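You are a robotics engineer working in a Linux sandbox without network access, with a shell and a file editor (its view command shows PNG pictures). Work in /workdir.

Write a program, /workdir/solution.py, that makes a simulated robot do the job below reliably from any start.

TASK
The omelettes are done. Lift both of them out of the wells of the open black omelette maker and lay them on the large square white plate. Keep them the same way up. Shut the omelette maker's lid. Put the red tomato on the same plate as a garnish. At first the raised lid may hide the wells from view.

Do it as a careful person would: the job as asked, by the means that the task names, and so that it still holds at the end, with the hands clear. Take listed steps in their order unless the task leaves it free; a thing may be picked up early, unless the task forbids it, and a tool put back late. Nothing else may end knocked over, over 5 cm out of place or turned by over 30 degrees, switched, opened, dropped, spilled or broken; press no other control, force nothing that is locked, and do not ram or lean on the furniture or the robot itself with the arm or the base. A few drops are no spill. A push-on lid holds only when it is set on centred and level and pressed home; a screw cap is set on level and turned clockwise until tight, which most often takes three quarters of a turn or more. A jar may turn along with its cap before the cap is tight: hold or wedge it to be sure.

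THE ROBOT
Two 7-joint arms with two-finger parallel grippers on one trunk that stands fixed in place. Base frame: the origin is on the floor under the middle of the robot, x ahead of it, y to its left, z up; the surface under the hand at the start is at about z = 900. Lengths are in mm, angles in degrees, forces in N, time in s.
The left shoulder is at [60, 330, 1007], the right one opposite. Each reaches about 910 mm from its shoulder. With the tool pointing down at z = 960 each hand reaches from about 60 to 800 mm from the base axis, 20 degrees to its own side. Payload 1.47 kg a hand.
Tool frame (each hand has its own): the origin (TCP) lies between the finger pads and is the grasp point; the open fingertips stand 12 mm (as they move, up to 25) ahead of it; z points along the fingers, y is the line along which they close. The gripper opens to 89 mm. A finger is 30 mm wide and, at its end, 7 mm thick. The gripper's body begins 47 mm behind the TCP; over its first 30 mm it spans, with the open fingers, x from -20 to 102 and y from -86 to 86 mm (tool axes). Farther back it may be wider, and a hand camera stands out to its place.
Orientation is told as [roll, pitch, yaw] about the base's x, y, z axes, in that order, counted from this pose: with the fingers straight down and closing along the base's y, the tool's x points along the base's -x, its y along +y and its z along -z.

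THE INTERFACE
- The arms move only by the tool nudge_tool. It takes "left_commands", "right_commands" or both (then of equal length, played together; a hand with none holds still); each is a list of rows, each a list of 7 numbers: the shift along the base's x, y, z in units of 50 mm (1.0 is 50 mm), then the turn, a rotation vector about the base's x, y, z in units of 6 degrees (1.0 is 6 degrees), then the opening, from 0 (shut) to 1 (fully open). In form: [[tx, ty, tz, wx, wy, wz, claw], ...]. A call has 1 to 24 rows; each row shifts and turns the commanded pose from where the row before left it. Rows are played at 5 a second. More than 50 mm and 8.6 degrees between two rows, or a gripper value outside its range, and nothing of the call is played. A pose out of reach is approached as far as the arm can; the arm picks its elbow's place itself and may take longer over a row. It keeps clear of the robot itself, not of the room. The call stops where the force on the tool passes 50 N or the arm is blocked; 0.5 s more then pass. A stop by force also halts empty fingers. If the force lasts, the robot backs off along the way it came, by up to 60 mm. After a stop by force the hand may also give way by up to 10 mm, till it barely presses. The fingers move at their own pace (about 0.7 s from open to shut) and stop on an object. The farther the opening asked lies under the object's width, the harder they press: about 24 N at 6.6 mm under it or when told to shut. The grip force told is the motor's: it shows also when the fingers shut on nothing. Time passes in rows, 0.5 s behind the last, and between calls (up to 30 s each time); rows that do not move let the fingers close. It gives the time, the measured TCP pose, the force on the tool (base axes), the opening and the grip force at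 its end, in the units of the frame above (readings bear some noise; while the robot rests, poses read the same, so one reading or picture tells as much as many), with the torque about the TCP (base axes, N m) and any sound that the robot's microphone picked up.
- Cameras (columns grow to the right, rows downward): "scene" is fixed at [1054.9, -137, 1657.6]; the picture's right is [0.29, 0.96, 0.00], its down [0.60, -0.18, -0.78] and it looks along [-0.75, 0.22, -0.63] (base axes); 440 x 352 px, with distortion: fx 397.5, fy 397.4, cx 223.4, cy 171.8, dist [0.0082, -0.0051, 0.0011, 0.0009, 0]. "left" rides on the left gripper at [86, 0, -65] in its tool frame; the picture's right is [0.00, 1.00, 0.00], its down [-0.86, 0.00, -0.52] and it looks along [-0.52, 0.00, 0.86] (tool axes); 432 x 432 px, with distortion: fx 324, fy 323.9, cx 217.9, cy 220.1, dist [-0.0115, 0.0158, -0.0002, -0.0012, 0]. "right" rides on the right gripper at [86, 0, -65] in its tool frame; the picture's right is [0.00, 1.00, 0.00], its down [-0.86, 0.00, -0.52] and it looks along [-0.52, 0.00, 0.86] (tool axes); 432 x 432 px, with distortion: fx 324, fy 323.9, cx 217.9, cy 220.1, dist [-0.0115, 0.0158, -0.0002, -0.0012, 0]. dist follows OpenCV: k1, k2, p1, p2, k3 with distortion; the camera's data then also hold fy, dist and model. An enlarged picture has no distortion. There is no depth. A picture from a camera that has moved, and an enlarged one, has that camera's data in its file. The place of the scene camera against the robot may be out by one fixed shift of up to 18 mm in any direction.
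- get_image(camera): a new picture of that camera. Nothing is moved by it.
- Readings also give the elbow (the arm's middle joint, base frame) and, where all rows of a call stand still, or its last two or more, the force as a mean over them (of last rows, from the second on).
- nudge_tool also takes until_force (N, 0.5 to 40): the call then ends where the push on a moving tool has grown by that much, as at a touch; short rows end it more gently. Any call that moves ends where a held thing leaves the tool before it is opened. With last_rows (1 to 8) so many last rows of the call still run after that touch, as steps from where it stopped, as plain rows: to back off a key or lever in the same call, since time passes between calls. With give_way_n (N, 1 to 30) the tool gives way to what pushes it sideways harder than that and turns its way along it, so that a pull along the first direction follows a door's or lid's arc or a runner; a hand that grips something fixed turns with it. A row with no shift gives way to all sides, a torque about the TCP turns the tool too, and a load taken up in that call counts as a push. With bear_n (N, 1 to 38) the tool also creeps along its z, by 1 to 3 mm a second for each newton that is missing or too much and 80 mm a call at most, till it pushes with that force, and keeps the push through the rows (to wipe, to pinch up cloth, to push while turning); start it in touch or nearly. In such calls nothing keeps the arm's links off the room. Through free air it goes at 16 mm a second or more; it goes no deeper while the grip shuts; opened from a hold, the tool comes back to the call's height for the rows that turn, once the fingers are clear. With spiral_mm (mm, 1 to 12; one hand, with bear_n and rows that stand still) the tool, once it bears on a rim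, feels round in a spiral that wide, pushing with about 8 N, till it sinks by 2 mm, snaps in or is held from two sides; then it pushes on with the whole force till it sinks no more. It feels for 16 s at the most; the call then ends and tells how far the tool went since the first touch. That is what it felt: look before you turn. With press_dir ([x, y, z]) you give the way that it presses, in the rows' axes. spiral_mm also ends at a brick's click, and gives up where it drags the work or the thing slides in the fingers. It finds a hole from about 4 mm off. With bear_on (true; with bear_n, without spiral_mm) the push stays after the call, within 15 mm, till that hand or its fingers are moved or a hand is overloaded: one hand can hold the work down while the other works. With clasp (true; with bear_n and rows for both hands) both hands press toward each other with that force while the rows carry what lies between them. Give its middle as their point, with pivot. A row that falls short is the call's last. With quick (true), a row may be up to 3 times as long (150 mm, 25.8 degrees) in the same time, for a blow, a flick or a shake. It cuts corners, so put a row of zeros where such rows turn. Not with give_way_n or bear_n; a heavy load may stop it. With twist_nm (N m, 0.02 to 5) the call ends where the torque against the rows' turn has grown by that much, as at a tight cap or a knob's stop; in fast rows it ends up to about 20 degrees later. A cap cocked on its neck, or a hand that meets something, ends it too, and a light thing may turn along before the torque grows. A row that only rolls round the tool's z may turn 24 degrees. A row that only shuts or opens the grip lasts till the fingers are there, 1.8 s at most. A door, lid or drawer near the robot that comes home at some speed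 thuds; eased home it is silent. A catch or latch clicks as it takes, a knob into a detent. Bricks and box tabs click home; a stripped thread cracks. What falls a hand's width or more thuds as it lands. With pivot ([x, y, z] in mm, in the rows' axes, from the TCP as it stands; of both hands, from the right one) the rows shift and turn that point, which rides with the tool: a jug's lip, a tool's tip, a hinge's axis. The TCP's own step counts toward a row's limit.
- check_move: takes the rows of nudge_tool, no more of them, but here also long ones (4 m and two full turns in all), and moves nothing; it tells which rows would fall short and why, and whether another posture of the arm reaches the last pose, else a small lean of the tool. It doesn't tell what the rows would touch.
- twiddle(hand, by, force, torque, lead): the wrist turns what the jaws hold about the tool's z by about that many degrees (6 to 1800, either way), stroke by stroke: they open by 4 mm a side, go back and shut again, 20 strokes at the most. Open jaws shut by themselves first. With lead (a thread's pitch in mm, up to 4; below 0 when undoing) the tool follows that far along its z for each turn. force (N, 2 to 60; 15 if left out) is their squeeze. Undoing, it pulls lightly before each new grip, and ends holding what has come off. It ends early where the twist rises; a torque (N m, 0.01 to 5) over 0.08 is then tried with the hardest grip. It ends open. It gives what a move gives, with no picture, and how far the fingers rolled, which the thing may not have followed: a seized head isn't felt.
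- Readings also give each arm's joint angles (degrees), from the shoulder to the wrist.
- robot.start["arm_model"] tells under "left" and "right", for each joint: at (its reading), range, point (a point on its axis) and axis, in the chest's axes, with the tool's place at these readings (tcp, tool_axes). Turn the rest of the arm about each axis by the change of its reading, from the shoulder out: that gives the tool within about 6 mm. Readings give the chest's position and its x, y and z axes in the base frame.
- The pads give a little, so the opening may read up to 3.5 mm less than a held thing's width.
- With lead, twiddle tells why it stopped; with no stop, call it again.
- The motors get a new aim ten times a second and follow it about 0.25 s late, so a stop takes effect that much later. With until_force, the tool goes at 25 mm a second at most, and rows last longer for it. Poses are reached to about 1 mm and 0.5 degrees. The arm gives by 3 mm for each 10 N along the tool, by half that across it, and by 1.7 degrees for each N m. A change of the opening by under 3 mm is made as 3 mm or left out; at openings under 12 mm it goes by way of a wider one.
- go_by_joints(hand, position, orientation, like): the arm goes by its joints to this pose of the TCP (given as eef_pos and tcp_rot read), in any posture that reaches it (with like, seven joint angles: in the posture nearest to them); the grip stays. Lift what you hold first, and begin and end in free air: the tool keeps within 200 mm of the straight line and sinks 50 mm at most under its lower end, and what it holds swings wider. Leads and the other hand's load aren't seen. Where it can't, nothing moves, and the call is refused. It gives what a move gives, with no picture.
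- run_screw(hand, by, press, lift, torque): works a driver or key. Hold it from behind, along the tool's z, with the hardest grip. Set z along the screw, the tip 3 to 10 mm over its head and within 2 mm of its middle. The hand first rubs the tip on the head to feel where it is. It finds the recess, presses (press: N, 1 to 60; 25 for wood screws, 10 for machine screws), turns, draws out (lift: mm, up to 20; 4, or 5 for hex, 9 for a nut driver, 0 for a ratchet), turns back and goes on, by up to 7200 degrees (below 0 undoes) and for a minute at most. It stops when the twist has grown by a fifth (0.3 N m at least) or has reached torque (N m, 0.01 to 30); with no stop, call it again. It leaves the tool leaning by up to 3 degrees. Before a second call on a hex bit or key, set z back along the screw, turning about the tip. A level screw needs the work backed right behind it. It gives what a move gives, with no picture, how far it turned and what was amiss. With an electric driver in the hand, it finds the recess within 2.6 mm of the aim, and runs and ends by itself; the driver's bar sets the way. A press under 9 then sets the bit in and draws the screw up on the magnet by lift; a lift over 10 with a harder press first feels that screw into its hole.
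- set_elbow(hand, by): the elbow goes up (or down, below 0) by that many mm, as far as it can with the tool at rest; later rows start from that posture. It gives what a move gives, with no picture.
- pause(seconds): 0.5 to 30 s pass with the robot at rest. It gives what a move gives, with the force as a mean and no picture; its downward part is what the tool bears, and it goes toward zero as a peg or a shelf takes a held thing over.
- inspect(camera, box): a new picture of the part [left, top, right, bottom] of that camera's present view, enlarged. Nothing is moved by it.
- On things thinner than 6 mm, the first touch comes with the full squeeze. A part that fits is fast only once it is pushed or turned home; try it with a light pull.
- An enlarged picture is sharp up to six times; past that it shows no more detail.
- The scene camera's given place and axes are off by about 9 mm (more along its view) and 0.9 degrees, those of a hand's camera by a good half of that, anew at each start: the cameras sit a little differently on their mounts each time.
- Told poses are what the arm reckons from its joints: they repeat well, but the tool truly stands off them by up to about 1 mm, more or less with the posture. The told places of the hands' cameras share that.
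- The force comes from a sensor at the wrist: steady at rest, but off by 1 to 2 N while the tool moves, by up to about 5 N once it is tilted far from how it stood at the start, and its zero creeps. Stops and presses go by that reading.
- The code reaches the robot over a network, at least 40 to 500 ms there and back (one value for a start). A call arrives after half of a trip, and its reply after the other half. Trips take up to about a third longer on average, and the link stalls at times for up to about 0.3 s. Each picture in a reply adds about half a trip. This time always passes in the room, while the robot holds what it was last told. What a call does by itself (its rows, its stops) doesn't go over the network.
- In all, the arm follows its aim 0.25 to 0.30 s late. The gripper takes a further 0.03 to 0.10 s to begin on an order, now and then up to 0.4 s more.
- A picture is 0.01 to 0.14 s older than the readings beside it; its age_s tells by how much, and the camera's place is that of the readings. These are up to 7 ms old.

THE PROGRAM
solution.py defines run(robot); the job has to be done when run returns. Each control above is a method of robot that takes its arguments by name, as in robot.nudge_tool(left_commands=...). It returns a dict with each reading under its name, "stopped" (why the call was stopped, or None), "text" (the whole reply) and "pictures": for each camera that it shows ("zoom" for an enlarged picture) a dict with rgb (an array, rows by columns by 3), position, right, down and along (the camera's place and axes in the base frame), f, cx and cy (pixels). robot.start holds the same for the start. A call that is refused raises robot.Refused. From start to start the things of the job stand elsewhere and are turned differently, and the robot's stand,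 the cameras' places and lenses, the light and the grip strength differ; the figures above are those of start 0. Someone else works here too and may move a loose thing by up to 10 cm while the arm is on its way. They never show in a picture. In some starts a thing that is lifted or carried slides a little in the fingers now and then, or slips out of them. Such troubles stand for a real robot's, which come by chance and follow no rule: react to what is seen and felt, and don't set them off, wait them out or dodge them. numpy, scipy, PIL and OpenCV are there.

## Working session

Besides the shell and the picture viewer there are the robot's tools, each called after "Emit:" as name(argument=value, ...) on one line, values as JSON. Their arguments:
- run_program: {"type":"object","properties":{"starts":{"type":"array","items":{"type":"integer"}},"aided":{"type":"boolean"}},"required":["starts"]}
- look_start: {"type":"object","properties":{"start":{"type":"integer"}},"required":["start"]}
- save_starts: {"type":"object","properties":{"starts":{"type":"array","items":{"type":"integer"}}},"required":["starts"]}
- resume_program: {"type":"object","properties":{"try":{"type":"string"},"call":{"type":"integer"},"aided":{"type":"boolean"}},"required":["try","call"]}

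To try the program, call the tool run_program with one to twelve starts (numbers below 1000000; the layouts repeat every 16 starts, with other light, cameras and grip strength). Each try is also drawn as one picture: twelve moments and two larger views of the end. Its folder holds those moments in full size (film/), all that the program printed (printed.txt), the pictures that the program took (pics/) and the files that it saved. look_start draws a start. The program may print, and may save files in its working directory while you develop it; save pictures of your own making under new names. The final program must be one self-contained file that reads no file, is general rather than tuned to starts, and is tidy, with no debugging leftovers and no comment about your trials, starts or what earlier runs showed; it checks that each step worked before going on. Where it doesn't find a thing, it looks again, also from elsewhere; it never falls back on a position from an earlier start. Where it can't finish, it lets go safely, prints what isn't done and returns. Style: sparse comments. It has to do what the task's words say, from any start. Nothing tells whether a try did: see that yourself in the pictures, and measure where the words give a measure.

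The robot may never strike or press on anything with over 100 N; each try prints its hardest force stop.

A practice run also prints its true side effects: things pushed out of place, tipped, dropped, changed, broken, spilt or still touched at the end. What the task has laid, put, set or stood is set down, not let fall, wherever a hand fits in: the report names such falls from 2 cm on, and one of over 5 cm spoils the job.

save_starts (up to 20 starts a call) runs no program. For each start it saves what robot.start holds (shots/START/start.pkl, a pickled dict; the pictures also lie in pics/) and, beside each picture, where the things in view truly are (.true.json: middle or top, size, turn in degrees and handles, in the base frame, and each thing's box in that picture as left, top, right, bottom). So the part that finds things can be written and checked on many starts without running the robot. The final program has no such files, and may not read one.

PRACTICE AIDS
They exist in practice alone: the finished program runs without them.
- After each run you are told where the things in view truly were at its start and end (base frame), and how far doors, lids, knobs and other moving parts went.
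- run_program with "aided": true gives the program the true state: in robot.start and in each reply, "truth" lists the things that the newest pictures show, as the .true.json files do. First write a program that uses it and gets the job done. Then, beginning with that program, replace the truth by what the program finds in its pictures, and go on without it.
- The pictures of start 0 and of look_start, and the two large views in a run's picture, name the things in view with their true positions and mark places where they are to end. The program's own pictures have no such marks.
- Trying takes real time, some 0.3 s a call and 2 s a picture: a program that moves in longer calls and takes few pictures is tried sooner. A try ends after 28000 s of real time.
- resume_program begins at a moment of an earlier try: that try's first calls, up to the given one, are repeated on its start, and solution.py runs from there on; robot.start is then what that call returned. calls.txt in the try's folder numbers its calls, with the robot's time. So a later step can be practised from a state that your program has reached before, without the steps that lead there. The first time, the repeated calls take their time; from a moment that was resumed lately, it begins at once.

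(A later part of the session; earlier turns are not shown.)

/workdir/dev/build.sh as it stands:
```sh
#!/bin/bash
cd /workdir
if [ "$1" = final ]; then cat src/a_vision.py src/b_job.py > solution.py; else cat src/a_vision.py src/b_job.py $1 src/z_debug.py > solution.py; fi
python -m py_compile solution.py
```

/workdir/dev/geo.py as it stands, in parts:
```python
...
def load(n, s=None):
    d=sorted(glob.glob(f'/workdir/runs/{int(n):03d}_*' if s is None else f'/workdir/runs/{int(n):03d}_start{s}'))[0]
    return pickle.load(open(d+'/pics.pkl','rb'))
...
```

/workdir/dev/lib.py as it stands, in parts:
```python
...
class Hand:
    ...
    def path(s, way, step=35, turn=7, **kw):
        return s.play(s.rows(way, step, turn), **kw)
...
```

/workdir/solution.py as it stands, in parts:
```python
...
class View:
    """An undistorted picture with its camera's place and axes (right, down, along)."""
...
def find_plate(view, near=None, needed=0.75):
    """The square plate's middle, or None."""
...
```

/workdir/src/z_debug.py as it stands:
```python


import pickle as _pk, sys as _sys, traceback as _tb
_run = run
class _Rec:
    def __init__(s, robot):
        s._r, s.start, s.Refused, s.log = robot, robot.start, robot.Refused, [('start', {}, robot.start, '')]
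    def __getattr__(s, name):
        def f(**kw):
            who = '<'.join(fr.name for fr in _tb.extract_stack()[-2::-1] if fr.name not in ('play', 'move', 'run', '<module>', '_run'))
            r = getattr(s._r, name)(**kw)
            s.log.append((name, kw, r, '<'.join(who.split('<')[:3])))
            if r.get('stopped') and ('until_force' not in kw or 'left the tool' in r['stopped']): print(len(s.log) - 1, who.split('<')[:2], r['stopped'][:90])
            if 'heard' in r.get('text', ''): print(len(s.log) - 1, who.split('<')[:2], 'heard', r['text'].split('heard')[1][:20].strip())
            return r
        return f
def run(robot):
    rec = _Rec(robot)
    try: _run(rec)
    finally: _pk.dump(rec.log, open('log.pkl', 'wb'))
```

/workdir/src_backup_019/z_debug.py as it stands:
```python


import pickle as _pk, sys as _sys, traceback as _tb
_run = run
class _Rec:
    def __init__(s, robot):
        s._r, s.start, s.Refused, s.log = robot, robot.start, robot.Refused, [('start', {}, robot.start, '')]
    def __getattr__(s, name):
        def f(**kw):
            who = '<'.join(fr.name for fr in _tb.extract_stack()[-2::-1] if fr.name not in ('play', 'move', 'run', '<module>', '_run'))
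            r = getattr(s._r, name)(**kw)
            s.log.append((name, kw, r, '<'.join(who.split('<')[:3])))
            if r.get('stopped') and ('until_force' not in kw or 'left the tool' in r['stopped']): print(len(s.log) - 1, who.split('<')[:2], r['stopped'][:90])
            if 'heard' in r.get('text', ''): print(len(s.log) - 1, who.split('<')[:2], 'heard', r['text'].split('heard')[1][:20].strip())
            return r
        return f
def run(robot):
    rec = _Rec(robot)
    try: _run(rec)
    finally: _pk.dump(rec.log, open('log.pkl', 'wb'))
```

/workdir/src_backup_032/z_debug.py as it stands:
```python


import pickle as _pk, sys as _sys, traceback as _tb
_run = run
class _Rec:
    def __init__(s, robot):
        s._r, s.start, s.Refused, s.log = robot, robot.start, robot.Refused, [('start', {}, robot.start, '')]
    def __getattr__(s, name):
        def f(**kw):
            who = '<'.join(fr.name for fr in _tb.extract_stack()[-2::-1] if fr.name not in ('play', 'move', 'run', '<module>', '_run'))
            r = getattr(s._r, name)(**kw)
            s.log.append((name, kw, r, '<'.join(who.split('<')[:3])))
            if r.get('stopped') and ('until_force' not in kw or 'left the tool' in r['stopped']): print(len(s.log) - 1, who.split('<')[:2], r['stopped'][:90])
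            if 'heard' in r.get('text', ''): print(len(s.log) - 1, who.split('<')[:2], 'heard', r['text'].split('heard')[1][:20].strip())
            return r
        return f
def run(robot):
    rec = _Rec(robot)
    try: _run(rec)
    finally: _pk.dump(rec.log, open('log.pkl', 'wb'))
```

Emit:
run_program(starts=[91,92,93,94,95,96,97,98,99,100,101,102])

```text
start 91: the program ran to its end; ended at 214 s after 116 calls; force stops 0; side effects: none; picture: runs/039_start91/film.png
truly, at the start (base frame, mm): omelette middle [525.0, 162.0, 948.0]; square dinner plate middle [396.0, -35.0, 915.0], turned 89.0 degrees; omelette middle [548.0, 262.0, 948.0]; omelette maker lid middle [439.0, 233.0, 1038.0], turned to 99.0 degrees (shut 0.0, open 99.0); tomato middle [518.0, -374.0, 934.0]; omelette maker switch middle [419.0, 238.0, 1032.0], turned to -11.0 degrees (shut -11.0, open 11.0); small whisk middle [377.0, -379.0, 982.0], turned 91.0 degrees; measuring jug middle [396.0, -365.0, 941.0], turned -112.0 degrees; spinach leaf middle [521.0, -215.0, 984.0], turned 131.0 degrees; spinach leaf middle [496.0, -177.0, 979.0], turned -167.0 degrees; spinach leaf middle [504.0, -203.0, 968.0], turned -20.0 degrees; spinach leaf middle [532.0, -244.0, 970.0], turned 97.0 degrees; spinach leaf middle [539.0, -227.0, 977.0], turned 142.0 degrees; spinach leaf middle [509.0, -184.0, 975.0], turned -8.0 degrees; spinach leaf middle [555.0, -231.0, 984.0], turned 132.0 degrees; spinach leaf middle [516.0, -230.0, 958.0], turned 164.0 degrees
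truly, at the end (base frame, mm): omelette middle [411.0, -75.0, 919.0]; square dinner plate middle [396.0, -34.0, 915.0], turned 89.0 degrees; omelette middle [413.0, 0.0, 919.0]; omelette maker lid middle [554.0, 210.0, 970.0], turned to -0.0 degrees (shut 0.0, open 99.0); tomato middle [352.0, -43.0, 942.0]; omelette maker switch middle [552.0, 211.0, 991.0], turned to -11.0 degrees (shut -11.0, open 11.0); small whisk middle [377.0, -379.0, 982.0], turned 91.0 degrees; parsley bunch middle [516.0, 443.0, 962.0], turned 90.0 degrees; leaf-shaped mat middle [495.0, 408.0, 901.0], its own corners [[711.0, 250.0, 902.0], [646.0, 491.0, 901.0], [405.0, 595.0, 901.0], [374.0, 243.0, 901.0]], 100% lying open; measuring jug middle [396.0, -365.0, 941.0], turned -112.0 degrees; omelette maker cord middle [422.0, 528.0, 917.0]; omelette maker middle [571.0, 206.0, 932.0], turned 78.0 degrees; spinach leaf middle [496.0, -177.0, 979.0], turned -167.0 degrees; spinach leaf middle [521.0, -215.0, 984.0], turned 131.0 degrees; spinach leaf middle [504.0, -203.0, 968.0], turned -20.0 degrees; spinach leaf middle [509.0, -184.0, 975.0], turned -8.0 degrees
truly, parts that move: omelette maker lid turns from 0 (shut) to 99 (open) degrees: 99 at the start, -0 to 99 on the way, -0 at the end; omelette maker switch turns from -11 (shut) to 11 (open) degrees: -11 at the start, -11 to -11 on the way, -11 at the end
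Both omelettes and the tomato are on the plate, and the lid is shut.

start 92: the program ran to its end; ended at 186 s after 112 calls; force stops 0; side effects: none; picture: runs/039_start92/film.png
truly, at the start (base frame, mm): omelette middle [575.0, 162.0, 948.0]; square dinner plate middle [446.0, -34.0, 915.0], turned 89.0 degrees; omelette middle [598.0, 262.0, 948.0]; omelette maker lid middle [489.0, 233.0, 1038.0], turned to 99.0 degrees (shut 0.0, open 99.0); tomato middle [359.0, -222.0, 934.0]; omelette maker switch middle [469.0, 238.0, 1032.0], turned to -11.0 degrees (shut -11.0, open 11.0); spinach leaf middle [546.0, -177.0, 979.0], turned -167.0 degrees; spinach leaf middle [559.0, -184.0, 975.0], turned -8.0 degrees; spinach leaf middle [564.0, -185.0, 970.0], turned -38.0 degrees; spinach leaf middle [554.0, -203.0, 968.0], turned -20.0 degrees; spinach leaf middle [553.0, -179.0, 954.0], turned 68.0 degrees; spinach leaf middle [571.0, -215.0, 984.0], turned 131.0 degrees; spinach leaf middle [595.0, -179.0, 988.0], turned -95.0 degrees; spinach leaf middle [578.0, -153.0, 958.0], turned -119.0 degrees; spinach leaf middle [588.0, -189.0, 978.0], turned -87.0 degrees; spinach leaf middle [598.0, -159.0, 971.0], turned 100.0 degrees
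truly, at the end (base frame, mm): omelette middle [458.0, -66.0, 918.0]; square dinner plate middle [446.0, -34.0, 915.0], turned 89.0 degrees; omelette middle [460.0, 7.0, 920.0]; omelette maker lid middle [604.0, 209.0, 970.0], turned to -0.0 degrees (shut 0.0, open 99.0); tomato middle [397.0, -29.0, 942.0]; omelette maker switch middle [602.0, 210.0, 991.0], turned to -11.0 degrees (shut -11.0, open 11.0); parsley bunch middle [566.0, 443.0, 962.0], turned 90.0 degrees; small whisk middle [427.0, -379.0, 982.0], turned 91.0 degrees; leaf-shaped mat middle [545.0, 408.0, 901.0], its own corners [[761.0, 250.0, 902.0], [696.0, 491.0, 901.0], [455.0, 595.0, 901.0], [424.0, 243.0, 901.0]], 100% lying open; omelette maker middle [621.0, 205.0, 932.0], turned 79.0 degrees; omelette maker cord middle [472.0, 526.0, 917.0]; measuring jug middle [446.0, -365.0, 941.0], turned -112.0 degrees; spinach leaf middle [546.0, -177.0, 979.0], turned -167.0 degrees; spinach leaf middle [571.0, -215.0, 984.0], turned 131.0 degrees; spinach leaf middle [554.0, -203.0, 968.0], turned -20.0 degrees; spinach leaf middle [559.0, -184.0, 975.0], turned -8.0 degrees
truly, parts that move: omelette maker lid turns from 0 (shut) to 99 (open) degrees: 99 at the start, -0 to 99 on the way, -0 at the end; omelette maker switch turns from -11 (shut) to 11 (open) degrees: -11 at the start, -11 to -11 on the way, -11 at the end
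Both omelettes and the tomato are on the plate, and the lid is shut.

start 93: the program ran to its end; ended at 186 s after 112 calls; force stops 0; side effects: none; picture: runs/039_start93/film.png
truly, at the start (base frame, mm): omelette middle [625.0, 162.0, 948.0]; square dinner plate middle [496.0, -34.0, 915.0], turned 89.0 degrees; omelette middle [648.0, 262.0, 948.0]; omelette maker lid middle [539.0, 233.0, 1038.0], turned to 99.0 degrees (shut 0.0, open 99.0); tomato middle [425.0, -215.0, 934.0]; omelette maker switch middle [519.0, 238.0, 1032.0], turned to -11.0 degrees (shut -11.0, open 11.0); spinach leaf middle [596.0, -177.0, 979.0], turned -167.0 degrees; spinach leaf middle [609.0, -184.0, 975.0], turned -8.0 degrees; spinach leaf middle [604.0, -203.0, 968.0], turned -20.0 degrees; spinach leaf middle [614.0, -185.0, 970.0], turned -38.0 degrees; spinach leaf middle [603.0, -179.0, 954.0], turned 68.0 degrees; small whisk middle [477.0, -379.0, 982.0], turned 91.0 degrees; spinach leaf middle [621.0, -215.0, 984.0], turned 131.0 degrees; spinach leaf middle [645.0, -179.0, 988.0], turned -95.0 degrees; spinach leaf middle [628.0, -153.0, 958.0], turned -119.0 degrees
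truly, at the end (base frame, mm): omelette middle [508.0, -72.0, 918.0]; square dinner plate middle [496.0, -34.0, 915.0], turned 89.0 degrees; omelette middle [511.0, 2.0, 919.0]; omelette maker lid middle [655.0, 208.0, 970.0], turned to -0.0 degrees (shut 0.0, open 99.0); tomato middle [447.0, -40.0, 942.0]; omelette maker switch middle [653.0, 208.0, 991.0], turned to -11.0 degrees (shut -11.0, open 11.0); parsley bunch middle [616.0, 443.0, 962.0], turned 90.0 degrees; small whisk middle [477.0, -379.0, 982.0], turned 91.0 degrees; leaf-shaped mat middle [595.0, 408.0, 901.0], its own corners [[811.0, 250.0, 902.0], [746.0, 491.0, 901.0], [505.0, 595.0, 901.0], [474.0, 243.0, 901.0]], 100% lying open; omelette maker middle [672.0, 204.0, 932.0], turned 78.0 degrees; measuring jug middle [496.0, -365.0, 941.0], turned -112.0 degrees; omelette maker cord middle [523.0, 526.0, 917.0]; spinach leaf middle [596.0, -177.0, 979.0], turned -167.0 degrees; spinach leaf middle [621.0, -215.0, 984.0], turned 131.0 degrees; spinach leaf middle [604.0, -203.0, 968.0], turned -20.0 degrees; spinach leaf middle [609.0, -184.0, 975.0], turned -8.0 degrees
truly, parts that move: omelette maker lid turns from 0 (shut) to 99 (open) degrees: 99 at the start, -0 to 99 on the way, -0 at the end; omelette maker switch turns from -11 (shut) to 11 (open) degrees: -11 at the start, -11 to -11 on the way, -11 at the end
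Both omelettes and the tomato are on the plate, and the lid is shut.

start 94: the program ran to its end; ended at 200 s after 110 calls; force stops 0; side effects: none; picture: runs/039_start94/film.png
truly, at the start (base frame, mm): omelette middle [575.0, 162.0, 948.0]; square dinner plate middle [450.0, -36.0, 915.0], turned 87.0 degrees; omelette middle [598.0, 262.0, 948.0]; omelette maker lid middle [489.0, 233.0, 1038.0], turned to 99.0 degrees (shut 0.0, open 99.0); tomato middle [372.0, -207.0, 934.0]; omelette maker switch middle [469.0, 238.0, 1032.0], turned to -11.0 degrees (shut -11.0, open 11.0); spinach leaf middle [546.0, -177.0, 979.0], turned -167.0 degrees; spinach leaf middle [559.0, -184.0, 975.0], turned -8.0 degrees; spinach leaf middle [564.0, -185.0, 970.0], turned -38.0 degrees; spinach leaf middle [553.0, -179.0, 954.0], turned 68.0 degrees; spinach leaf middle [554.0, -203.0, 968.0], turned -20.0 degrees; spinach leaf middle [571.0, -215.0, 984.0], turned 131.0 degrees; spinach leaf middle [595.0, -179.0, 988.0], turned -95.0 degrees; spinach leaf middle [578.0, -153.0, 958.0], turned -119.0 degrees; spinach leaf middle [588.0, -189.0, 978.0], turned -87.0 degrees; spinach leaf middle [598.0, -159.0, 971.0], turned 100.0 degrees
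truly, at the end (base frame, mm): omelette middle [467.0, -73.0, 919.0]; square dinner plate middle [450.0, -35.0, 915.0], turned 87.0 degrees; omelette middle [466.0, 0.0, 920.0]; omelette maker lid middle [605.0, 208.0, 970.0], turned to -0.0 degrees (shut 0.0, open 99.0); tomato middle [403.0, -42.0, 942.0]; omelette maker switch middle [603.0, 209.0, 991.0], turned to -11.0 degrees (shut -11.0, open 11.0); small whisk middle [427.0, -379.0, 982.0], turned 91.0 degrees; parsley bunch middle [566.0, 443.0, 962.0], turned 90.0 degrees; leaf-shaped mat middle [546.0, 408.0, 901.0], its own corners [[761.0, 250.0, 902.0], [696.0, 491.0, 901.0], [455.0, 595.0, 901.0], [425.0, 243.0, 901.0]], 100% lying open; measuring jug middle [446.0, -365.0, 941.0], turned -112.0 degrees; omelette maker cord middle [473.0, 527.0, 917.0]; omelette maker middle [622.0, 204.0, 932.0], turned 77.0 degrees; spinach leaf middle [546.0, -177.0, 979.0], turned -167.0 degrees; spinach leaf middle [571.0, -215.0, 984.0], turned 131.0 degrees; spinach leaf middle [554.0, -203.0, 968.0], turned -20.0 degrees; spinach leaf middle [559.0, -184.0, 975.0], turned -8.0 degrees
truly, parts that move: omelette maker lid turns from 0 (shut) to 99 (open) degrees: 99 at the start, -0 to 99 on the way, -0 at the end; omelette maker switch turns from -11 (shut) to 11 (open) degrees: -11 at the start, -11 to -11 on the way, -11 at the end
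Both omelettes and the tomato are on the plate, and the lid is shut.

start 95: the program ran to its end; ended at 189 s after 111 calls; force stops 0; side effects: none; picture: runs/039_start95/film.png
truly, at the start (base frame, mm): omelette middle [575.0, 112.0, 948.0]; square dinner plate middle [445.0, -85.0, 915.0], turned 89.0 degrees; omelette middle [598.0, 212.0, 948.0]; omelette maker lid middle [489.0, 184.0, 1038.0], turned to 99.0 degrees (shut 0.0, open 99.0); tomato middle [370.0, -290.0, 934.0]; omelette maker switch middle [469.0, 188.0, 1032.0], turned to -11.0 degrees (shut -11.0, open 11.0); spinach leaf middle [546.0, -227.0, 979.0], turned -167.0 degrees; spinach leaf middle [559.0, -234.0, 975.0], turned -8.0 degrees; spinach leaf middle [564.0, -235.0, 970.0], turned -38.0 degrees; spinach leaf middle [553.0, -229.0, 954.0], turned 68.0 degrees; spinach leaf middle [554.0, -253.0, 968.0], turned -20.0 degrees; spinach leaf middle [571.0, -265.0, 984.0], turned 131.0 degrees; spinach leaf middle [595.0, -229.0, 988.0], turned -95.0 degrees; spinach leaf middle [578.0, -203.0, 958.0], turned -119.0 degrees; omelette maker middle [620.0, 154.0, 933.0], turned 77.0 degrees; parsley bunch middle [565.0, 393.0, 962.0], turned 90.0 degrees
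truly, at the end (base frame, mm): omelette middle [461.0, -122.0, 919.0]; square dinner plate middle [445.0, -84.0, 915.0], turned 89.0 degrees; omelette middle [460.0, -50.0, 919.0]; omelette maker lid middle [604.0, 160.0, 970.0], turned to -0.0 degrees (shut 0.0, open 99.0); tomato middle [396.0, -92.0, 942.0]; omelette maker switch middle [602.0, 161.0, 991.0], turned to -11.0 degrees (shut -11.0, open 11.0); parsley bunch middle [565.0, 393.0, 962.0], turned 90.0 degrees; small whisk middle [427.0, -429.0, 982.0], turned 91.0 degrees; leaf-shaped mat middle [545.0, 358.0, 901.0], its own corners [[761.0, 200.0, 902.0], [696.0, 441.0, 901.0], [455.0, 545.0, 901.0], [424.0, 193.0, 901.0]], 100% lying open; omelette maker middle [621.0, 156.0, 932.0], turned 78.0 degrees; omelette maker cord middle [472.0, 478.0, 917.0]; measuring jug middle [447.0, -415.0, 941.0], turned -112.0 degrees; spinach leaf middle [546.0, -227.0, 979.0], turned -167.0 degrees; spinach leaf middle [571.0, -265.0, 984.0], turned 131.0 degrees; spinach leaf middle [554.0, -253.0, 968.0], turned -20.0 degrees; spinach leaf middle [559.0, -234.0, 975.0], turned -8.0 degrees
truly, parts that move: omelette maker lid turns from 0 (shut) to 99 (open) degrees: 99 at the start, -0 to 99 on the way, -0 at the end; omelette maker switch turns from -11 (shut) to 11 (open) degrees: -11 at the start, -11 to -11 on the way, -11 at the end
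Both omelettes and the tomato are on the plate, and the lid is shut.

start 96: the program ran to its end; ended at 205 s after 110 calls; force stops 0; side effects: none; picture: runs/039_start96/film.png
truly, at the start (base frame, mm): omelette middle [575.0, 162.0, 948.0]; square dinner plate middle [445.0, -35.0, 915.0], turned 89.0 degrees; omelette middle [598.0, 262.0, 948.0]; omelette maker lid middle [489.0, 233.0, 1038.0], turned to 99.0 degrees (shut 0.0, open 99.0); tomato middle [389.0, -233.0, 934.0]; omelette maker switch middle [469.0, 238.0, 1032.0], turned to -11.0 degrees (shut -11.0, open 11.0); spinach leaf middle [546.0, -177.0, 979.0], turned -167.0 degrees; spinach leaf middle [559.0, -184.0, 975.0], turned -8.0 degrees; spinach leaf middle [564.0, -185.0, 970.0], turned -38.0 degrees; spinach leaf middle [553.0, -179.0, 954.0], turned 68.0 degrees; spinach leaf middle [554.0, -203.0, 968.0], turned -20.0 degrees; spinach leaf middle [571.0, -215.0, 984.0], turned 131.0 degrees; spinach leaf middle [595.0, -179.0, 988.0], turned -95.0 degrees; spinach leaf middle [578.0, -153.0, 958.0], turned -119.0 degrees; spinach leaf middle [588.0, -189.0, 978.0], turned -87.0 degrees; spinach leaf middle [598.0, -159.0, 971.0], turned 100.0 degrees
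truly, at the end (base frame, mm): omelette middle [468.0, -71.0, 919.0]; square dinner plate middle [446.0, -35.0, 915.0], turned 89.0 degrees; omelette middle [466.0, -1.0, 920.0]; omelette maker lid middle [607.0, 208.0, 970.0], turned to -0.0 degrees (shut 0.0, open 99.0); tomato middle [403.0, -33.0, 942.0]; omelette maker switch middle [605.0, 209.0, 991.0], turned to -11.0 degrees (shut -11.0, open 11.0); small whisk middle [427.0, -379.0, 982.0], turned 91.0 degrees; parsley bunch middle [566.0, 443.0, 962.0], turned 90.0 degrees; measuring jug middle [446.0, -365.0, 941.0], turned -112.0 degrees; leaf-shaped mat middle [545.0, 408.0, 901.0], its own corners [[761.0, 250.0, 902.0], [696.0, 491.0, 901.0], [455.0, 595.0, 901.0], [424.0, 243.0, 901.0]], 100% lying open; omelette maker cord middle [473.0, 525.0, 917.0]; omelette maker middle [624.0, 205.0, 932.0], turned 79.0 degrees; spinach leaf middle [546.0, -177.0, 979.0], turned -167.0 degrees; spinach leaf middle [571.0, -215.0, 984.0], turned 131.0 degrees; spinach leaf middle [554.0, -203.0, 968.0], turned -20.0 degrees; spinach leaf middle [559.0, -184.0, 975.0], turned -8.0 degrees
truly, parts that move: omelette maker lid turns from 0 (shut) to 99 (open) degrees: 99 at the start, -0 to 99 on the way, -0 at the end; omelette maker switch turns from -11 (shut) to 11 (open) degrees: -11 at the start, -11 to -11 on the way, -11 at the end
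Both omelettes and the tomato are on the plate, and the lid is shut.

start 97: the program ran to its end; ended at 225 s after 111 calls; force stops 0; side effects: none; picture: runs/039_start97/film.png
truly, at the start (base frame, mm): omelette middle [575.0, 112.0, 948.0]; square dinner plate middle [446.0, -84.0, 915.0], turned 89.0 degrees; omelette middle [598.0, 212.0, 948.0]; omelette maker lid middle [489.0, 184.0, 1038.0], turned to 99.0 degrees (shut 0.0, open 99.0); tomato middle [387.0, -262.0, 934.0]; omelette maker switch middle [469.0, 188.0, 1032.0], turned to -11.0 degrees (shut -11.0, open 11.0); spinach leaf middle [546.0, -227.0, 979.0], turned -167.0 degrees; omelette maker middle [620.0, 154.0, 933.0], turned 77.0 degrees; spinach leaf middle [559.0, -234.0, 975.0], turned -8.0 degrees; spinach leaf middle [564.0, -235.0, 970.0], turned -38.0 degrees; spinach leaf middle [554.0, -253.0, 968.0], turned -20.0 degrees; spinach leaf middle [553.0, -229.0, 954.0], turned 68.0 degrees; spinach leaf middle [571.0, -265.0, 984.0], turned 131.0 degrees; spinach leaf middle [595.0, -229.0, 988.0], turned -95.0 degrees; spinach leaf middle [578.0, -203.0, 958.0], turned -119.0 degrees; spinach leaf middle [588.0, -239.0, 978.0], turned -87.0 degrees
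truly, at the end (base frame, mm): omelette middle [461.0, -120.0, 919.0]; square dinner plate middle [446.0, -84.0, 915.0], turned 89.0 degrees; omelette middle [463.0, -47.0, 920.0]; omelette maker lid middle [604.0, 159.0, 970.0], turned to -0.0 degrees (shut 0.0, open 99.0); tomato middle [399.0, -83.0, 942.0]; omelette maker switch middle [602.0, 160.0, 991.0], turned to -11.0 degrees (shut -11.0, open 11.0); parsley bunch middle [565.0, 393.0, 962.0], turned 90.0 degrees; small whisk middle [427.0, -429.0, 982.0], turned 91.0 degrees; leaf-shaped mat middle [545.0, 358.0, 901.0], its own corners [[761.0, 200.0, 902.0], [696.0, 441.0, 901.0], [455.0, 545.0, 901.0], [424.0, 193.0, 901.0]], 100% lying open; omelette maker cord middle [472.0, 477.0, 917.0]; measuring jug middle [447.0, -415.0, 941.0], turned -112.0 degrees; omelette maker middle [621.0, 155.0, 932.0], turned 78.0 degrees; spinach leaf middle [546.0, -227.0, 979.0], turned -167.0 degrees; spinach leaf middle [571.0, -265.0, 984.0], turned 131.0 degrees; spinach leaf middle [554.0, -253.0, 968.0], turned -20.0 degrees; spinach leaf middle [559.0, -234.0, 975.0], turned -8.0 degrees
truly, parts that move: omelette maker lid turns from 0 (shut) to 99 (open) degrees: 99 at the start, -0 to 99 on the way, -0 at the end; omelette maker switch turns from -11 (shut) to 11 (open) degrees: -11 at the start, -11 to -11 on the way, -11 at the end
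Both omelettes and the tomato are on the plate, and the lid is shut.

start 98: the program ran to its end; ended at 206 s after 110 calls; force stops 0; side effects: none; picture: runs/039_start98/film.png
truly, at the start (base frame, mm): omelette middle [575.0, 112.0, 948.0]; square dinner plate middle [446.0, -84.0, 915.0], turned 89.0 degrees; omelette middle [598.0, 212.0, 948.0]; omelette maker lid middle [489.0, 184.0, 1038.0], turned to 99.0 degrees (shut 0.0, open 99.0); tomato middle [352.0, -271.0, 934.0]; omelette maker switch middle [469.0, 188.0, 1032.0], turned to -11.0 degrees (shut -11.0, open 11.0); spinach leaf middle [546.0, -227.0, 979.0], turned -167.0 degrees; spinach leaf middle [559.0, -234.0, 975.0], turned -8.0 degrees; omelette maker middle [620.0, 154.0, 933.0], turned 77.0 degrees; spinach leaf middle [564.0, -235.0, 970.0], turned -38.0 degrees; spinach leaf middle [553.0, -229.0, 954.0], turned 68.0 degrees; spinach leaf middle [554.0, -253.0, 968.0], turned -20.0 degrees; spinach leaf middle [571.0, -265.0, 984.0], turned 131.0 degrees; spinach leaf middle [595.0, -229.0, 988.0], turned -95.0 degrees; spinach leaf middle [578.0, -203.0, 958.0], turned -119.0 degrees; parsley bunch middle [565.0, 393.0, 962.0], turned 90.0 degrees
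truly, at the end (base frame, mm): omelette middle [467.0, -115.0, 919.0]; square dinner plate middle [446.0, -83.0, 915.0], turned 89.0 degrees; omelette middle [466.0, -41.0, 921.0]; omelette maker lid middle [605.0, 159.0, 970.0], turned to -0.0 degrees (shut 0.0, open 99.0); tomato middle [410.0, -75.0, 942.0]; omelette maker switch middle [603.0, 159.0, 991.0], turned to -11.0 degrees (shut -11.0, open 11.0); parsley bunch middle [565.0, 393.0, 962.0], turned 90.0 degrees; small whisk middle [427.0, -429.0, 982.0], turned 91.0 degrees; leaf-shaped mat middle [545.0, 358.0, 901.0], its own corners [[761.0, 200.0, 902.0], [696.0, 441.0, 901.0], [455.0, 545.0, 901.0], [424.0, 193.0, 901.0]], 100% lying open; measuring jug middle [447.0, -415.0, 941.0], turned -112.0 degrees; omelette maker middle [622.0, 155.0, 932.0], turned 78.0 degrees; omelette maker cord middle [472.0, 477.0, 917.0]; spinach leaf middle [546.0, -227.0, 979.0], turned -167.0 degrees; spinach leaf middle [571.0, -265.0, 984.0], turned 131.0 degrees; spinach leaf middle [554.0, -253.0, 968.0], turned -20.0 degrees; spinach leaf middle [559.0, -234.0, 975.0], turned -8.0 degrees
truly, parts that move: omelette maker lid turns from 0 (shut) to 99 (open) degrees: 99 at the start, -0 to 99 on the way, -0 at the end; omelette maker switch turns from -11 (shut) to 11 (open) degrees: -11 at the start, -11 to -11 on the way, -11 at the end
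Both omelettes and the tomato are on the plate, and the lid is shut.

start 99: the program ran to its end; ended at 207 s after 110 calls; force stops 0; side effects: none; picture: runs/039_start99/film.png
truly, at the start (base frame, mm): omelette middle [625.0, 112.0, 948.0]; square dinner plate middle [496.0, -84.0, 915.0], turned 89.0 degrees; omelette middle [648.0, 212.0, 948.0]; omelette maker lid middle [539.0, 184.0, 1038.0], turned to 99.0 degrees (shut 0.0, open 99.0); tomato middle [438.0, -264.0, 934.0]; omelette maker switch middle [519.0, 188.0, 1032.0], turned to -11.0 degrees (shut -11.0, open 11.0); spinach leaf middle [596.0, -227.0, 979.0], turned -167.0 degrees
truly, at the end (base frame, mm): omelette middle [511.0, -120.0, 919.0]; square dinner plate middle [496.0, -84.0, 915.0], turned 89.0 degrees; omelette middle [510.0, -47.0, 919.0]; omelette maker lid middle [654.0, 159.0, 970.0], turned to -0.0 degrees (shut 0.0, open 99.0); tomato middle [446.0, -88.0, 942.0]; omelette maker switch middle [652.0, 159.0, 991.0], turned to -11.0 degrees (shut -11.0, open 11.0); parsley bunch middle [615.0, 393.0, 962.0], turned 90.0 degrees; small whisk middle [477.0, -429.0, 982.0], turned 91.0 degrees; leaf-shaped mat middle [595.0, 358.0, 901.0], its own corners [[811.0, 200.0, 902.0], [746.0, 441.0, 901.0], [505.0, 545.0, 901.0], [474.0, 193.0, 901.0]], 100% lying open; omelette maker cord middle [522.0, 477.0, 917.0]; omelette maker middle [671.0, 155.0, 932.0], turned 78.0 degrees; measuring jug middle [497.0, -415.0, 941.0], turned -112.0 degrees; spinach leaf middle [596.0, -227.0, 979.0], turned -167.0 degrees; spinach leaf middle [621.0, -265.0, 984.0], turned 131.0 degrees; spinach leaf middle [604.0, -253.0, 968.0], turned -20.0 degrees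; spinach leaf middle [609.0, -234.0, 975.0], turned -8.0 degrees
truly, parts that move: omelette maker lid turns from 0 (shut) to 99 (open) degrees: 99 at the start, -0 to 99 on the way, -0 at the end; omelette maker switch turns from -11 (shut) to 11 (open) degrees: -11 at the start, -11 to -11 on the way, -11 at the end
Both omelettes and the tomato are on the plate, and the lid is shut.

start 100: the program ran to its end; ended at 185 s after 113 calls; force stops 0; side effects: none; picture: runs/039_start100/film.png
truly, at the start (base frame, mm): omelette middle [575.0, 162.0, 948.0]; square dinner plate middle [445.0, -34.0, 915.0], turned 89.0 degrees; omelette middle [598.0, 262.0, 948.0]; omelette maker lid middle [489.0, 233.0, 1038.0], turned to 99.0 degrees (shut 0.0, open 99.0); tomato middle [352.0, -222.0, 934.0]; omelette maker switch middle [469.0, 238.0, 1032.0], turned to -11.0 degrees (shut -11.0, open 11.0); spinach leaf middle [546.0, -177.0, 979.0], turned -167.0 degrees; spinach leaf middle [559.0, -184.0, 975.0], turned -8.0 degrees; spinach leaf middle [554.0, -203.0, 968.0], turned -20.0 degrees; spinach leaf middle [564.0, -185.0, 970.0], turned -38.0 degrees; spinach leaf middle [571.0, -215.0, 984.0], turned 131.0 degrees; spinach leaf middle [553.0, -179.0, 954.0], turned 68.0 degrees; spinach leaf middle [595.0, -179.0, 988.0], turned -95.0 degrees; spinach leaf middle [578.0, -153.0, 958.0], turned -119.0 degrees; spinach leaf middle [588.0, -189.0, 978.0], turned -87.0 degrees; spinach leaf middle [598.0, -159.0, 971.0], turned 100.0 degrees
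truly, at the end (base frame, mm): omelette middle [485.0, -34.0, 920.0]; square dinner plate middle [471.0, 8.0, 917.0], turned 84.0 degrees; omelette middle [492.0, 37.0, 921.0]; omelette maker lid middle [607.0, 209.0, 970.0], turned to -0.0 degrees (shut 0.0, open 99.0); tomato middle [446.0, 3.0, 945.0]; omelette maker switch middle [605.0, 209.0, 991.0], turned to -11.0 degrees (shut -11.0, open 11.0); small whisk middle [427.0, -379.0, 982.0], turned 91.0 degrees; parsley bunch middle [566.0, 442.0, 962.0], turned 90.0 degrees; measuring jug middle [446.0, -365.0, 941.0], turned -112.0 degrees; leaf-shaped mat middle [546.0, 408.0, 901.0], its own corners [[761.0, 250.0, 902.0], [696.0, 491.0, 901.0], [455.0, 594.0, 901.0], [426.0, 243.0, 901.0]], 100% lying open; omelette maker cord middle [473.0, 526.0, 917.0]; omelette maker middle [624.0, 205.0, 932.0], turned 78.0 degrees; spinach leaf middle [546.0, -177.0, 979.0], turned -167.0 degrees; spinach leaf middle [571.0, -215.0, 984.0], turned 131.0 degrees; spinach leaf middle [554.0, -203.0, 968.0], turned -20.0 degrees; spinach leaf middle [559.0, -184.0, 975.0], turned -8.0 degrees
truly, parts that move: omelette maker lid turns from 0 (shut) to 99 (open) degrees: 99 at the start, -0 to 99 on the way, -0 at the end; omelette maker switch turns from -11 (shut) to 11 (open) degrees: -11 at the start, -11 to -11 on the way, -11 at the end
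Both omelettes and the tomato are on the plate, and the lid is shut.

start 101: the program ran to its end; ended at 205 s after 110 calls; force stops 0; side effects: none; picture: runs/039_start101/film.png
truly, at the start (base frame, mm): omelette middle [625.0, 112.0, 948.0]; square dinner plate middle [495.0, -84.0, 915.0], turned 89.0 degrees; omelette middle [648.0, 212.0, 948.0]; omelette maker lid middle [539.0, 184.0, 1038.0], turned to 99.0 degrees (shut 0.0, open 99.0); tomato middle [415.0, -267.0, 934.0]; omelette maker switch middle [519.0, 188.0, 1032.0], turned to -11.0 degrees (shut -11.0, open 11.0); spinach leaf middle [596.0, -227.0, 979.0], turned -167.0 degrees; spinach leaf middle [609.0, -234.0, 975.0], turned -8.0 degrees; spinach leaf middle [604.0, -253.0, 968.0], turned -20.0 degrees; spinach leaf middle [603.0, -229.0, 954.0], turned 68.0 degrees; spinach leaf middle [614.0, -235.0, 970.0], turned -38.0 degrees
truly, at the end (base frame, mm): omelette middle [513.0, -121.0, 919.0]; square dinner plate middle [496.0, -84.0, 915.0], turned 89.0 degrees; omelette middle [514.0, -50.0, 919.0]; omelette maker lid middle [656.0, 159.0, 970.0], turned to -0.0 degrees (shut 0.0, open 99.0); tomato middle [450.0, -92.0, 942.0]; omelette maker switch middle [654.0, 160.0, 991.0], turned to -11.0 degrees (shut -11.0, open 11.0); parsley bunch middle [615.0, 393.0, 962.0], turned 90.0 degrees; small whisk middle [477.0, -429.0, 982.0], turned 91.0 degrees; leaf-shaped mat middle [595.0, 358.0, 901.0], its own corners [[811.0, 200.0, 902.0], [746.0, 441.0, 901.0], [505.0, 545.0, 901.0], [474.0, 193.0, 901.0]], 100% lying open; omelette maker cord middle [523.0, 478.0, 917.0]; measuring jug middle [497.0, -415.0, 941.0], turned -112.0 degrees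; omelette maker middle [673.0, 155.0, 932.0], turned 77.0 degrees; spinach leaf middle [596.0, -227.0, 979.0], turned -167.0 degrees; spinach leaf middle [621.0, -265.0, 984.0], turned 131.0 degrees; spinach leaf middle [604.0, -253.0, 968.0], turned -20.0 degrees; spinach leaf middle [609.0, -234.0, 975.0], turned -8.0 degrees
truly, parts that move: omelette maker lid turns from 0 (shut) to 99 (open) degrees: 99 at the start, -0 to 99 on the way, -0 at the end; omelette maker switch turns from -11 (shut) to 11 (open) degrees: -11 at the start, -11 to -11 on the way, -11 at the end
Both omelettes and the tomato are on the plate, and the lid is shut.

start 102: the program ran to its end; ended at 200 s after 108 calls; force stops 0; side effects: none; picture: runs/039_start102/film.png
truly, at the start (base frame, mm): omelette middle [625.0, 162.0, 948.0]; square dinner plate middle [496.0, -34.0, 915.0], turned 89.0 degrees; omelette middle [648.0, 262.0, 948.0]; omelette maker lid middle [539.0, 234.0, 1038.0], turned to 99.0 degrees (shut 0.0, open 99.0); tomato middle [401.0, -214.0, 934.0]; omelette maker switch middle [519.0, 238.0, 1032.0], turned to -11.0 degrees (shut -11.0, open 11.0); spinach leaf middle [596.0, -177.0, 979.0], turned -167.0 degrees; spinach leaf middle [609.0, -184.0, 975.0], turned -8.0 degrees; spinach leaf middle [614.0, -185.0, 970.0], turned -38.0 degrees; spinach leaf middle [603.0, -179.0, 954.0], turned 68.0 degrees; spinach leaf middle [604.0, -203.0, 968.0], turned -20.0 degrees; spinach leaf middle [621.0, -215.0, 984.0], turned 131.0 degrees; spinach leaf middle [645.0, -179.0, 988.0], turned -95.0 degrees; spinach leaf middle [628.0, -153.0, 958.0], turned -119.0 degrees; spinach leaf middle [638.0, -189.0, 978.0], turned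 -87.0 degrees; spinach leaf middle [649.0, -159.0, 971.0], turned 100.0 degrees
truly, at the end (base frame, mm): omelette middle [512.0, -71.0, 919.0]; square dinner plate middle [496.0, -34.0, 915.0], turned 89.0 degrees; omelette middle [513.0, 3.0, 920.0]; omelette maker lid middle [654.0, 209.0, 970.0], turned to -0.0 degrees (shut 0.0, open 99.0); tomato middle [450.0, -32.0, 942.0]; omelette maker switch middle [652.0, 210.0, 991.0], turned to -11.0 degrees (shut -11.0, open 11.0); small whisk middle [477.0, -379.0, 982.0], turned 91.0 degrees; parsley bunch middle [615.0, 443.0, 962.0], turned 90.0 degrees; leaf-shaped mat middle [595.0, 408.0, 901.0], its own corners [[811.0, 250.0, 902.0], [746.0, 491.0, 901.0], [505.0, 595.0, 901.0], [474.0, 243.0, 901.0]], 100% lying open; omelette maker cord middle [522.0, 528.0, 917.0]; measuring jug middle [497.0, -365.0, 941.0], turned -112.0 degrees; omelette maker middle [671.0, 205.0, 932.0], turned 77.0 degrees; spinach leaf middle [596.0, -177.0, 979.0], turned -167.0 degrees; spinach leaf middle [621.0, -215.0, 984.0], turned 131.0 degrees; spinach leaf middle [604.0, -203.0, 968.0], turned -20.0 degrees; spinach leaf middle [609.0, -184.0, 975.0], turned -8.0 degrees
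truly, parts that move: omelette maker lid turns from 0 (shut) to 99 (open) degrees: 99 at the start, -0 to 99 on the way, -0 at the end; omelette maker switch turns from -11 (shut) to 11 (open) degrees: -11 at the start, -11 to -11 on the way, -11 at the end
Both omelettes and the tomato are on the plate, and the lid is shut.
```

```bash
cd /workdir && python - <<'EOF'
import glob, json, numpy as np, sys
from PIL import Image, ImageDraw
sys.path.insert(0,'/workdir')
import solution as S
np.set_printoptions(precision=0,suppress=True)
L=[l.split() for l in open('/workdir/runs/039_start100/calls.txt')]
print(''.join('I' if l[3]=='get_image' else 'n' for l in L))
ims=[l for l in L if l[3]=='get_image']
fs=sorted(glob.glob('/workdir/runs/039_start100/pics/*.png'))
print(len(ims),len(fs))
tiles=[]
extra=[f for f in fs if not f.split('/')[-1].startswith('000')]
for f in fs:
    pic=json.load(open(f[:-3]+'json')); pic['rgb']=np.asarray(Image.open(f).convert('RGB'))
    p=S.find_plate(S.View(pic),np.array([450,-20,0.]),needed=0.6)
    c=ims[extra.index(f)][:2] if f in extra and len(extra)==len(ims) else ''
    print(f.split('/')[-1],c,np.array(pic['position']),p)
    im=Image.open(f).convert('RGB').resize((215,215)); ImageDraw.Draw(im).text((3,3),f.split('/')[-1][:-4]+' '+' '.join(c),fill=(0,0,255)); tiles.append(im)
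M=Image.new('RGB',(215*6,215*((len(tiles)+5)//6)))
for i,t in enumerate(tiles): M.paste(t,(215*(i%6),215*(i//6)))
M.save('/workdir/dev/v.png')
EOF
```

```text
nInInInInnInInnnnnnnnnnnnnnInnnnnInInnnnnnnnnnnnnInnnnnnnInnInnnnnnnnnnnnnnnnnnnnnnnnInInInnInInnnnnnnnInnnnnnnnI
19 22
000_left.png  [ 161.  202. 1397.] [445. -46.   0.]
000_right.png  [ 224.  -82. 1328.] None
000_scene.png  [ 912.  -77. 1796.] [454. -22.   0.]
002_right.png ['2', '2.5'] [ 177. -234. 1322.] [445. -41.   0.]
004_left.png ['4', '4.6'] [ 249.  277. 1324.] None
007_left.png ['6', '8.2'] [ 349.  140. 1305.] None
009_left.png ['8', '12.5'] [ 628.  180. 1268.] None
013_left.png ['11', '20.6'] [ 671.  192. 1125.] None
015_left.png ['13', '22.6'] [ 658.  193. 1089.] None
035_right.png ['28', '47.9'] [ 177. -234. 1323.] None
042_right.png ['34', '56.7'] [ 177. -233. 1323.] [445. -41.   0.]
045_left.png ['36', '59.2'] [ 659.  196. 1089.] None
063_right.png ['50', '82.5'] [ 177. -234. 1323.] None
073_right.png ['58', '93.4'] [ 177. -234. 1323.] [445. -41.   0.]
077_left.png ['61', '100.8'] [ 249.  280. 1324.] None
108_right.png ['86', '143.2'] [ 177. -234. 1323.] [445. -41.   0.]
110_right.png ['88', '145.1'] [ 226. -189. 1262.] None
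113_right.png ['90', '148.3'] [ 366. -140. 1213.] None
116_right.png ['93', '153.7'] [ 349. -137. 1101.] None
119_right.png ['95', '156.5'] [ 351. -137. 1057.] None
129_left.png ['104', '170.0'] [ 282.  327. 1305.] None
140_right.png ['113', '184.6'] [ 172. -240. 1322.] [471.  -4.   0.]
```

View /workdir/dev/v.png

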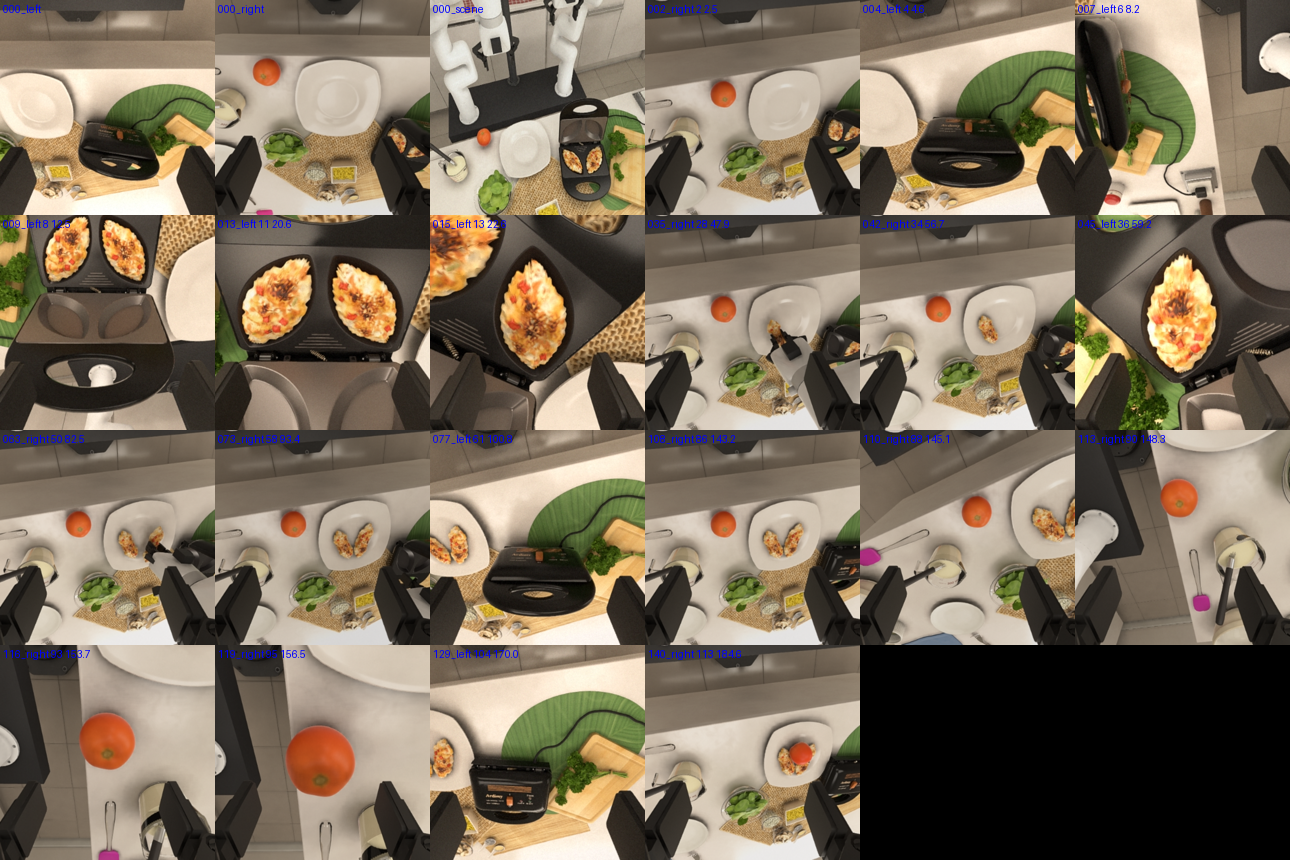

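View /workdir/runs/039_start100/film.png

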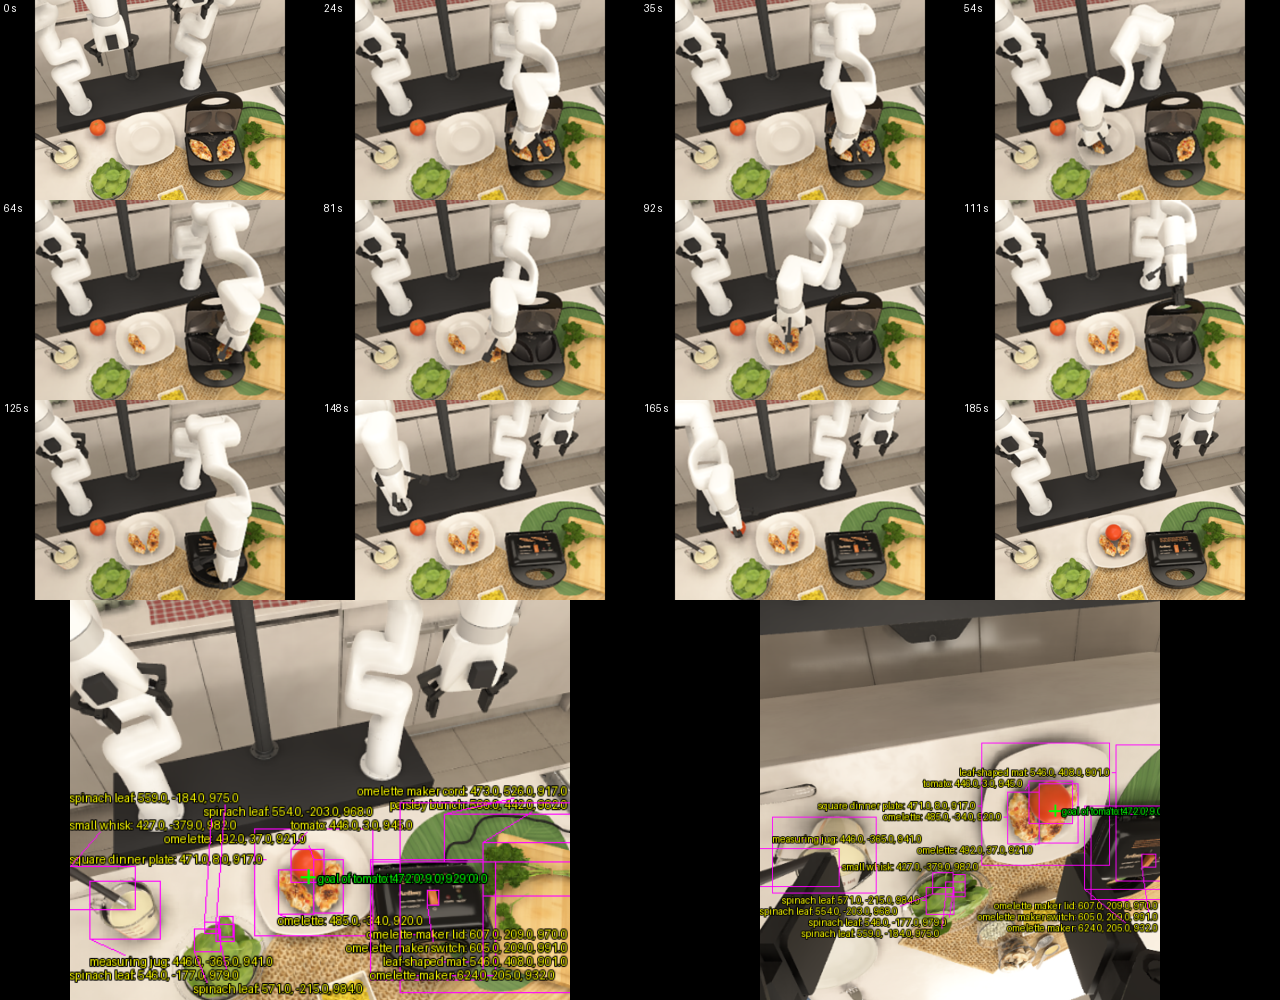

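```bash
cd /workdir && sed -n 96,113p runs/039_start100/calls.txt && ls runs/039_start100/film && dev/build.sh
```

```text
96 159.8 s nudge_tool
97 160.8 s nudge_tool
98 162.2 s nudge_tool
99 163.5 s nudge_tool
100 164.9 s nudge_tool
101 166.6 s nudge_tool
102 167.6 s nudge_tool
103 169.9 s nudge_tool
104 170.0 s get_image
105 171.3 s nudge_tool
106 173.8 s nudge_tool
107 174.8 s nudge_tool
108 176.0 s nudge_tool
109 177.1 s nudge_tool
110 178.7 s nudge_tool
111 180.3 s nudge_tool
112 184.5 s nudge_tool
113 184.6 s get_image
00_0s.png
01_24s.png
02_35s.png
03_54s.png
04_64s.png
05_81s.png
06_92s.png
07_111s.png
08_125s.png
09_148s.png
10_165s.png
11_185s.png
```

Emit:
run_program(starts=[100])

```text
start 100: the program ran to its end; ended at 193 s after 109 calls; force stops 0; side effects: none; picture: runs/040_start100/film.png
truly, at the start (base frame, mm): omelette middle [575.0, 162.0, 948.0]; square dinner plate middle [445.0, -34.0, 915.0], turned 89.0 degrees; omelette middle [598.0, 262.0, 948.0]; omelette maker lid middle [489.0, 233.0, 1038.0], turned to 99.0 degrees (shut 0.0, open 99.0); tomato middle [352.0, -222.0, 934.0]; omelette maker switch middle [469.0, 238.0, 1032.0], turned to -11.0 degrees (shut -11.0, open 11.0); spinach leaf middle [546.0, -177.0, 979.0], turned -167.0 degrees; spinach leaf middle [559.0, -184.0, 975.0], turned -8.0 degrees; spinach leaf middle [554.0, -203.0, 968.0], turned -20.0 degrees; spinach leaf middle [564.0, -185.0, 970.0], turned -38.0 degrees; spinach leaf middle [571.0, -215.0, 984.0], turned 131.0 degrees; spinach leaf middle [553.0, -179.0, 954.0], turned 68.0 degrees; spinach leaf middle [595.0, -179.0, 988.0], turned -95.0 degrees; spinach leaf middle [578.0, -153.0, 958.0], turned -119.0 degrees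; spinach leaf middle [588.0, -189.0, 978.0], turned -87.0 degrees; spinach leaf middle [598.0, -159.0, 971.0], turned 100.0 degrees
truly, at the end (base frame, mm): omelette middle [463.0, -75.0, 919.0]; square dinner plate middle [446.0, -34.0, 915.0], turned 89.0 degrees; omelette middle [463.0, -3.0, 919.0]; omelette maker lid middle [606.0, 208.0, 970.0], turned to -0.0 degrees (shut 0.0, open 99.0); tomato middle [400.0, -47.0, 942.0]; omelette maker switch middle [604.0, 209.0, 991.0], turned to -11.0 degrees (shut -11.0, open 11.0); small whisk middle [427.0, -379.0, 982.0], turned 91.0 degrees; parsley bunch middle [566.0, 443.0, 962.0], turned 90.0 degrees; measuring jug middle [446.0, -365.0, 941.0], turned -112.0 degrees; leaf-shaped mat middle [545.0, 408.0, 901.0], its own corners [[761.0, 250.0, 902.0], [696.0, 491.0, 901.0], [455.0, 595.0, 901.0], [424.0, 243.0, 901.0]], 100% lying open; omelette maker middle [623.0, 205.0, 932.0], turned 78.0 degrees; omelette maker cord middle [473.0, 526.0, 917.0]; spinach leaf middle [546.0, -177.0, 979.0], turned -167.0 degrees; spinach leaf middle [571.0, -215.0, 984.0], turned 131.0 degrees; spinach leaf middle [554.0, -203.0, 968.0], turned -20.0 degrees; spinach leaf middle [559.0, -184.0, 975.0], turned -8.0 degrees
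truly, parts that move: omelette maker lid turns from 0 (shut) to 99 (open) degrees: 99 at the start, -0 to 99 on the way, -0 at the end; omelette maker switch turns from -11 (shut) to 11 (open) degrees: -11 at the start, -11 to -11 on the way, -11 at the end
74 ['jaws', 'lower_lid'] heard : thud
Both omelettes and the tomato are on the plate, and the lid is shut.
```

```bash
cd /workdir && cat > solution.py <<'EOF'
def run(robot):
    r = robot.start
    print(r['clock'], r['right_eef_pos'], 'w', r['right_width'], 'g', r['right_grip_force'], 'F', r['right_wrist_force'], r.get('stopped'))
EOF
```

```text
(no output)
```

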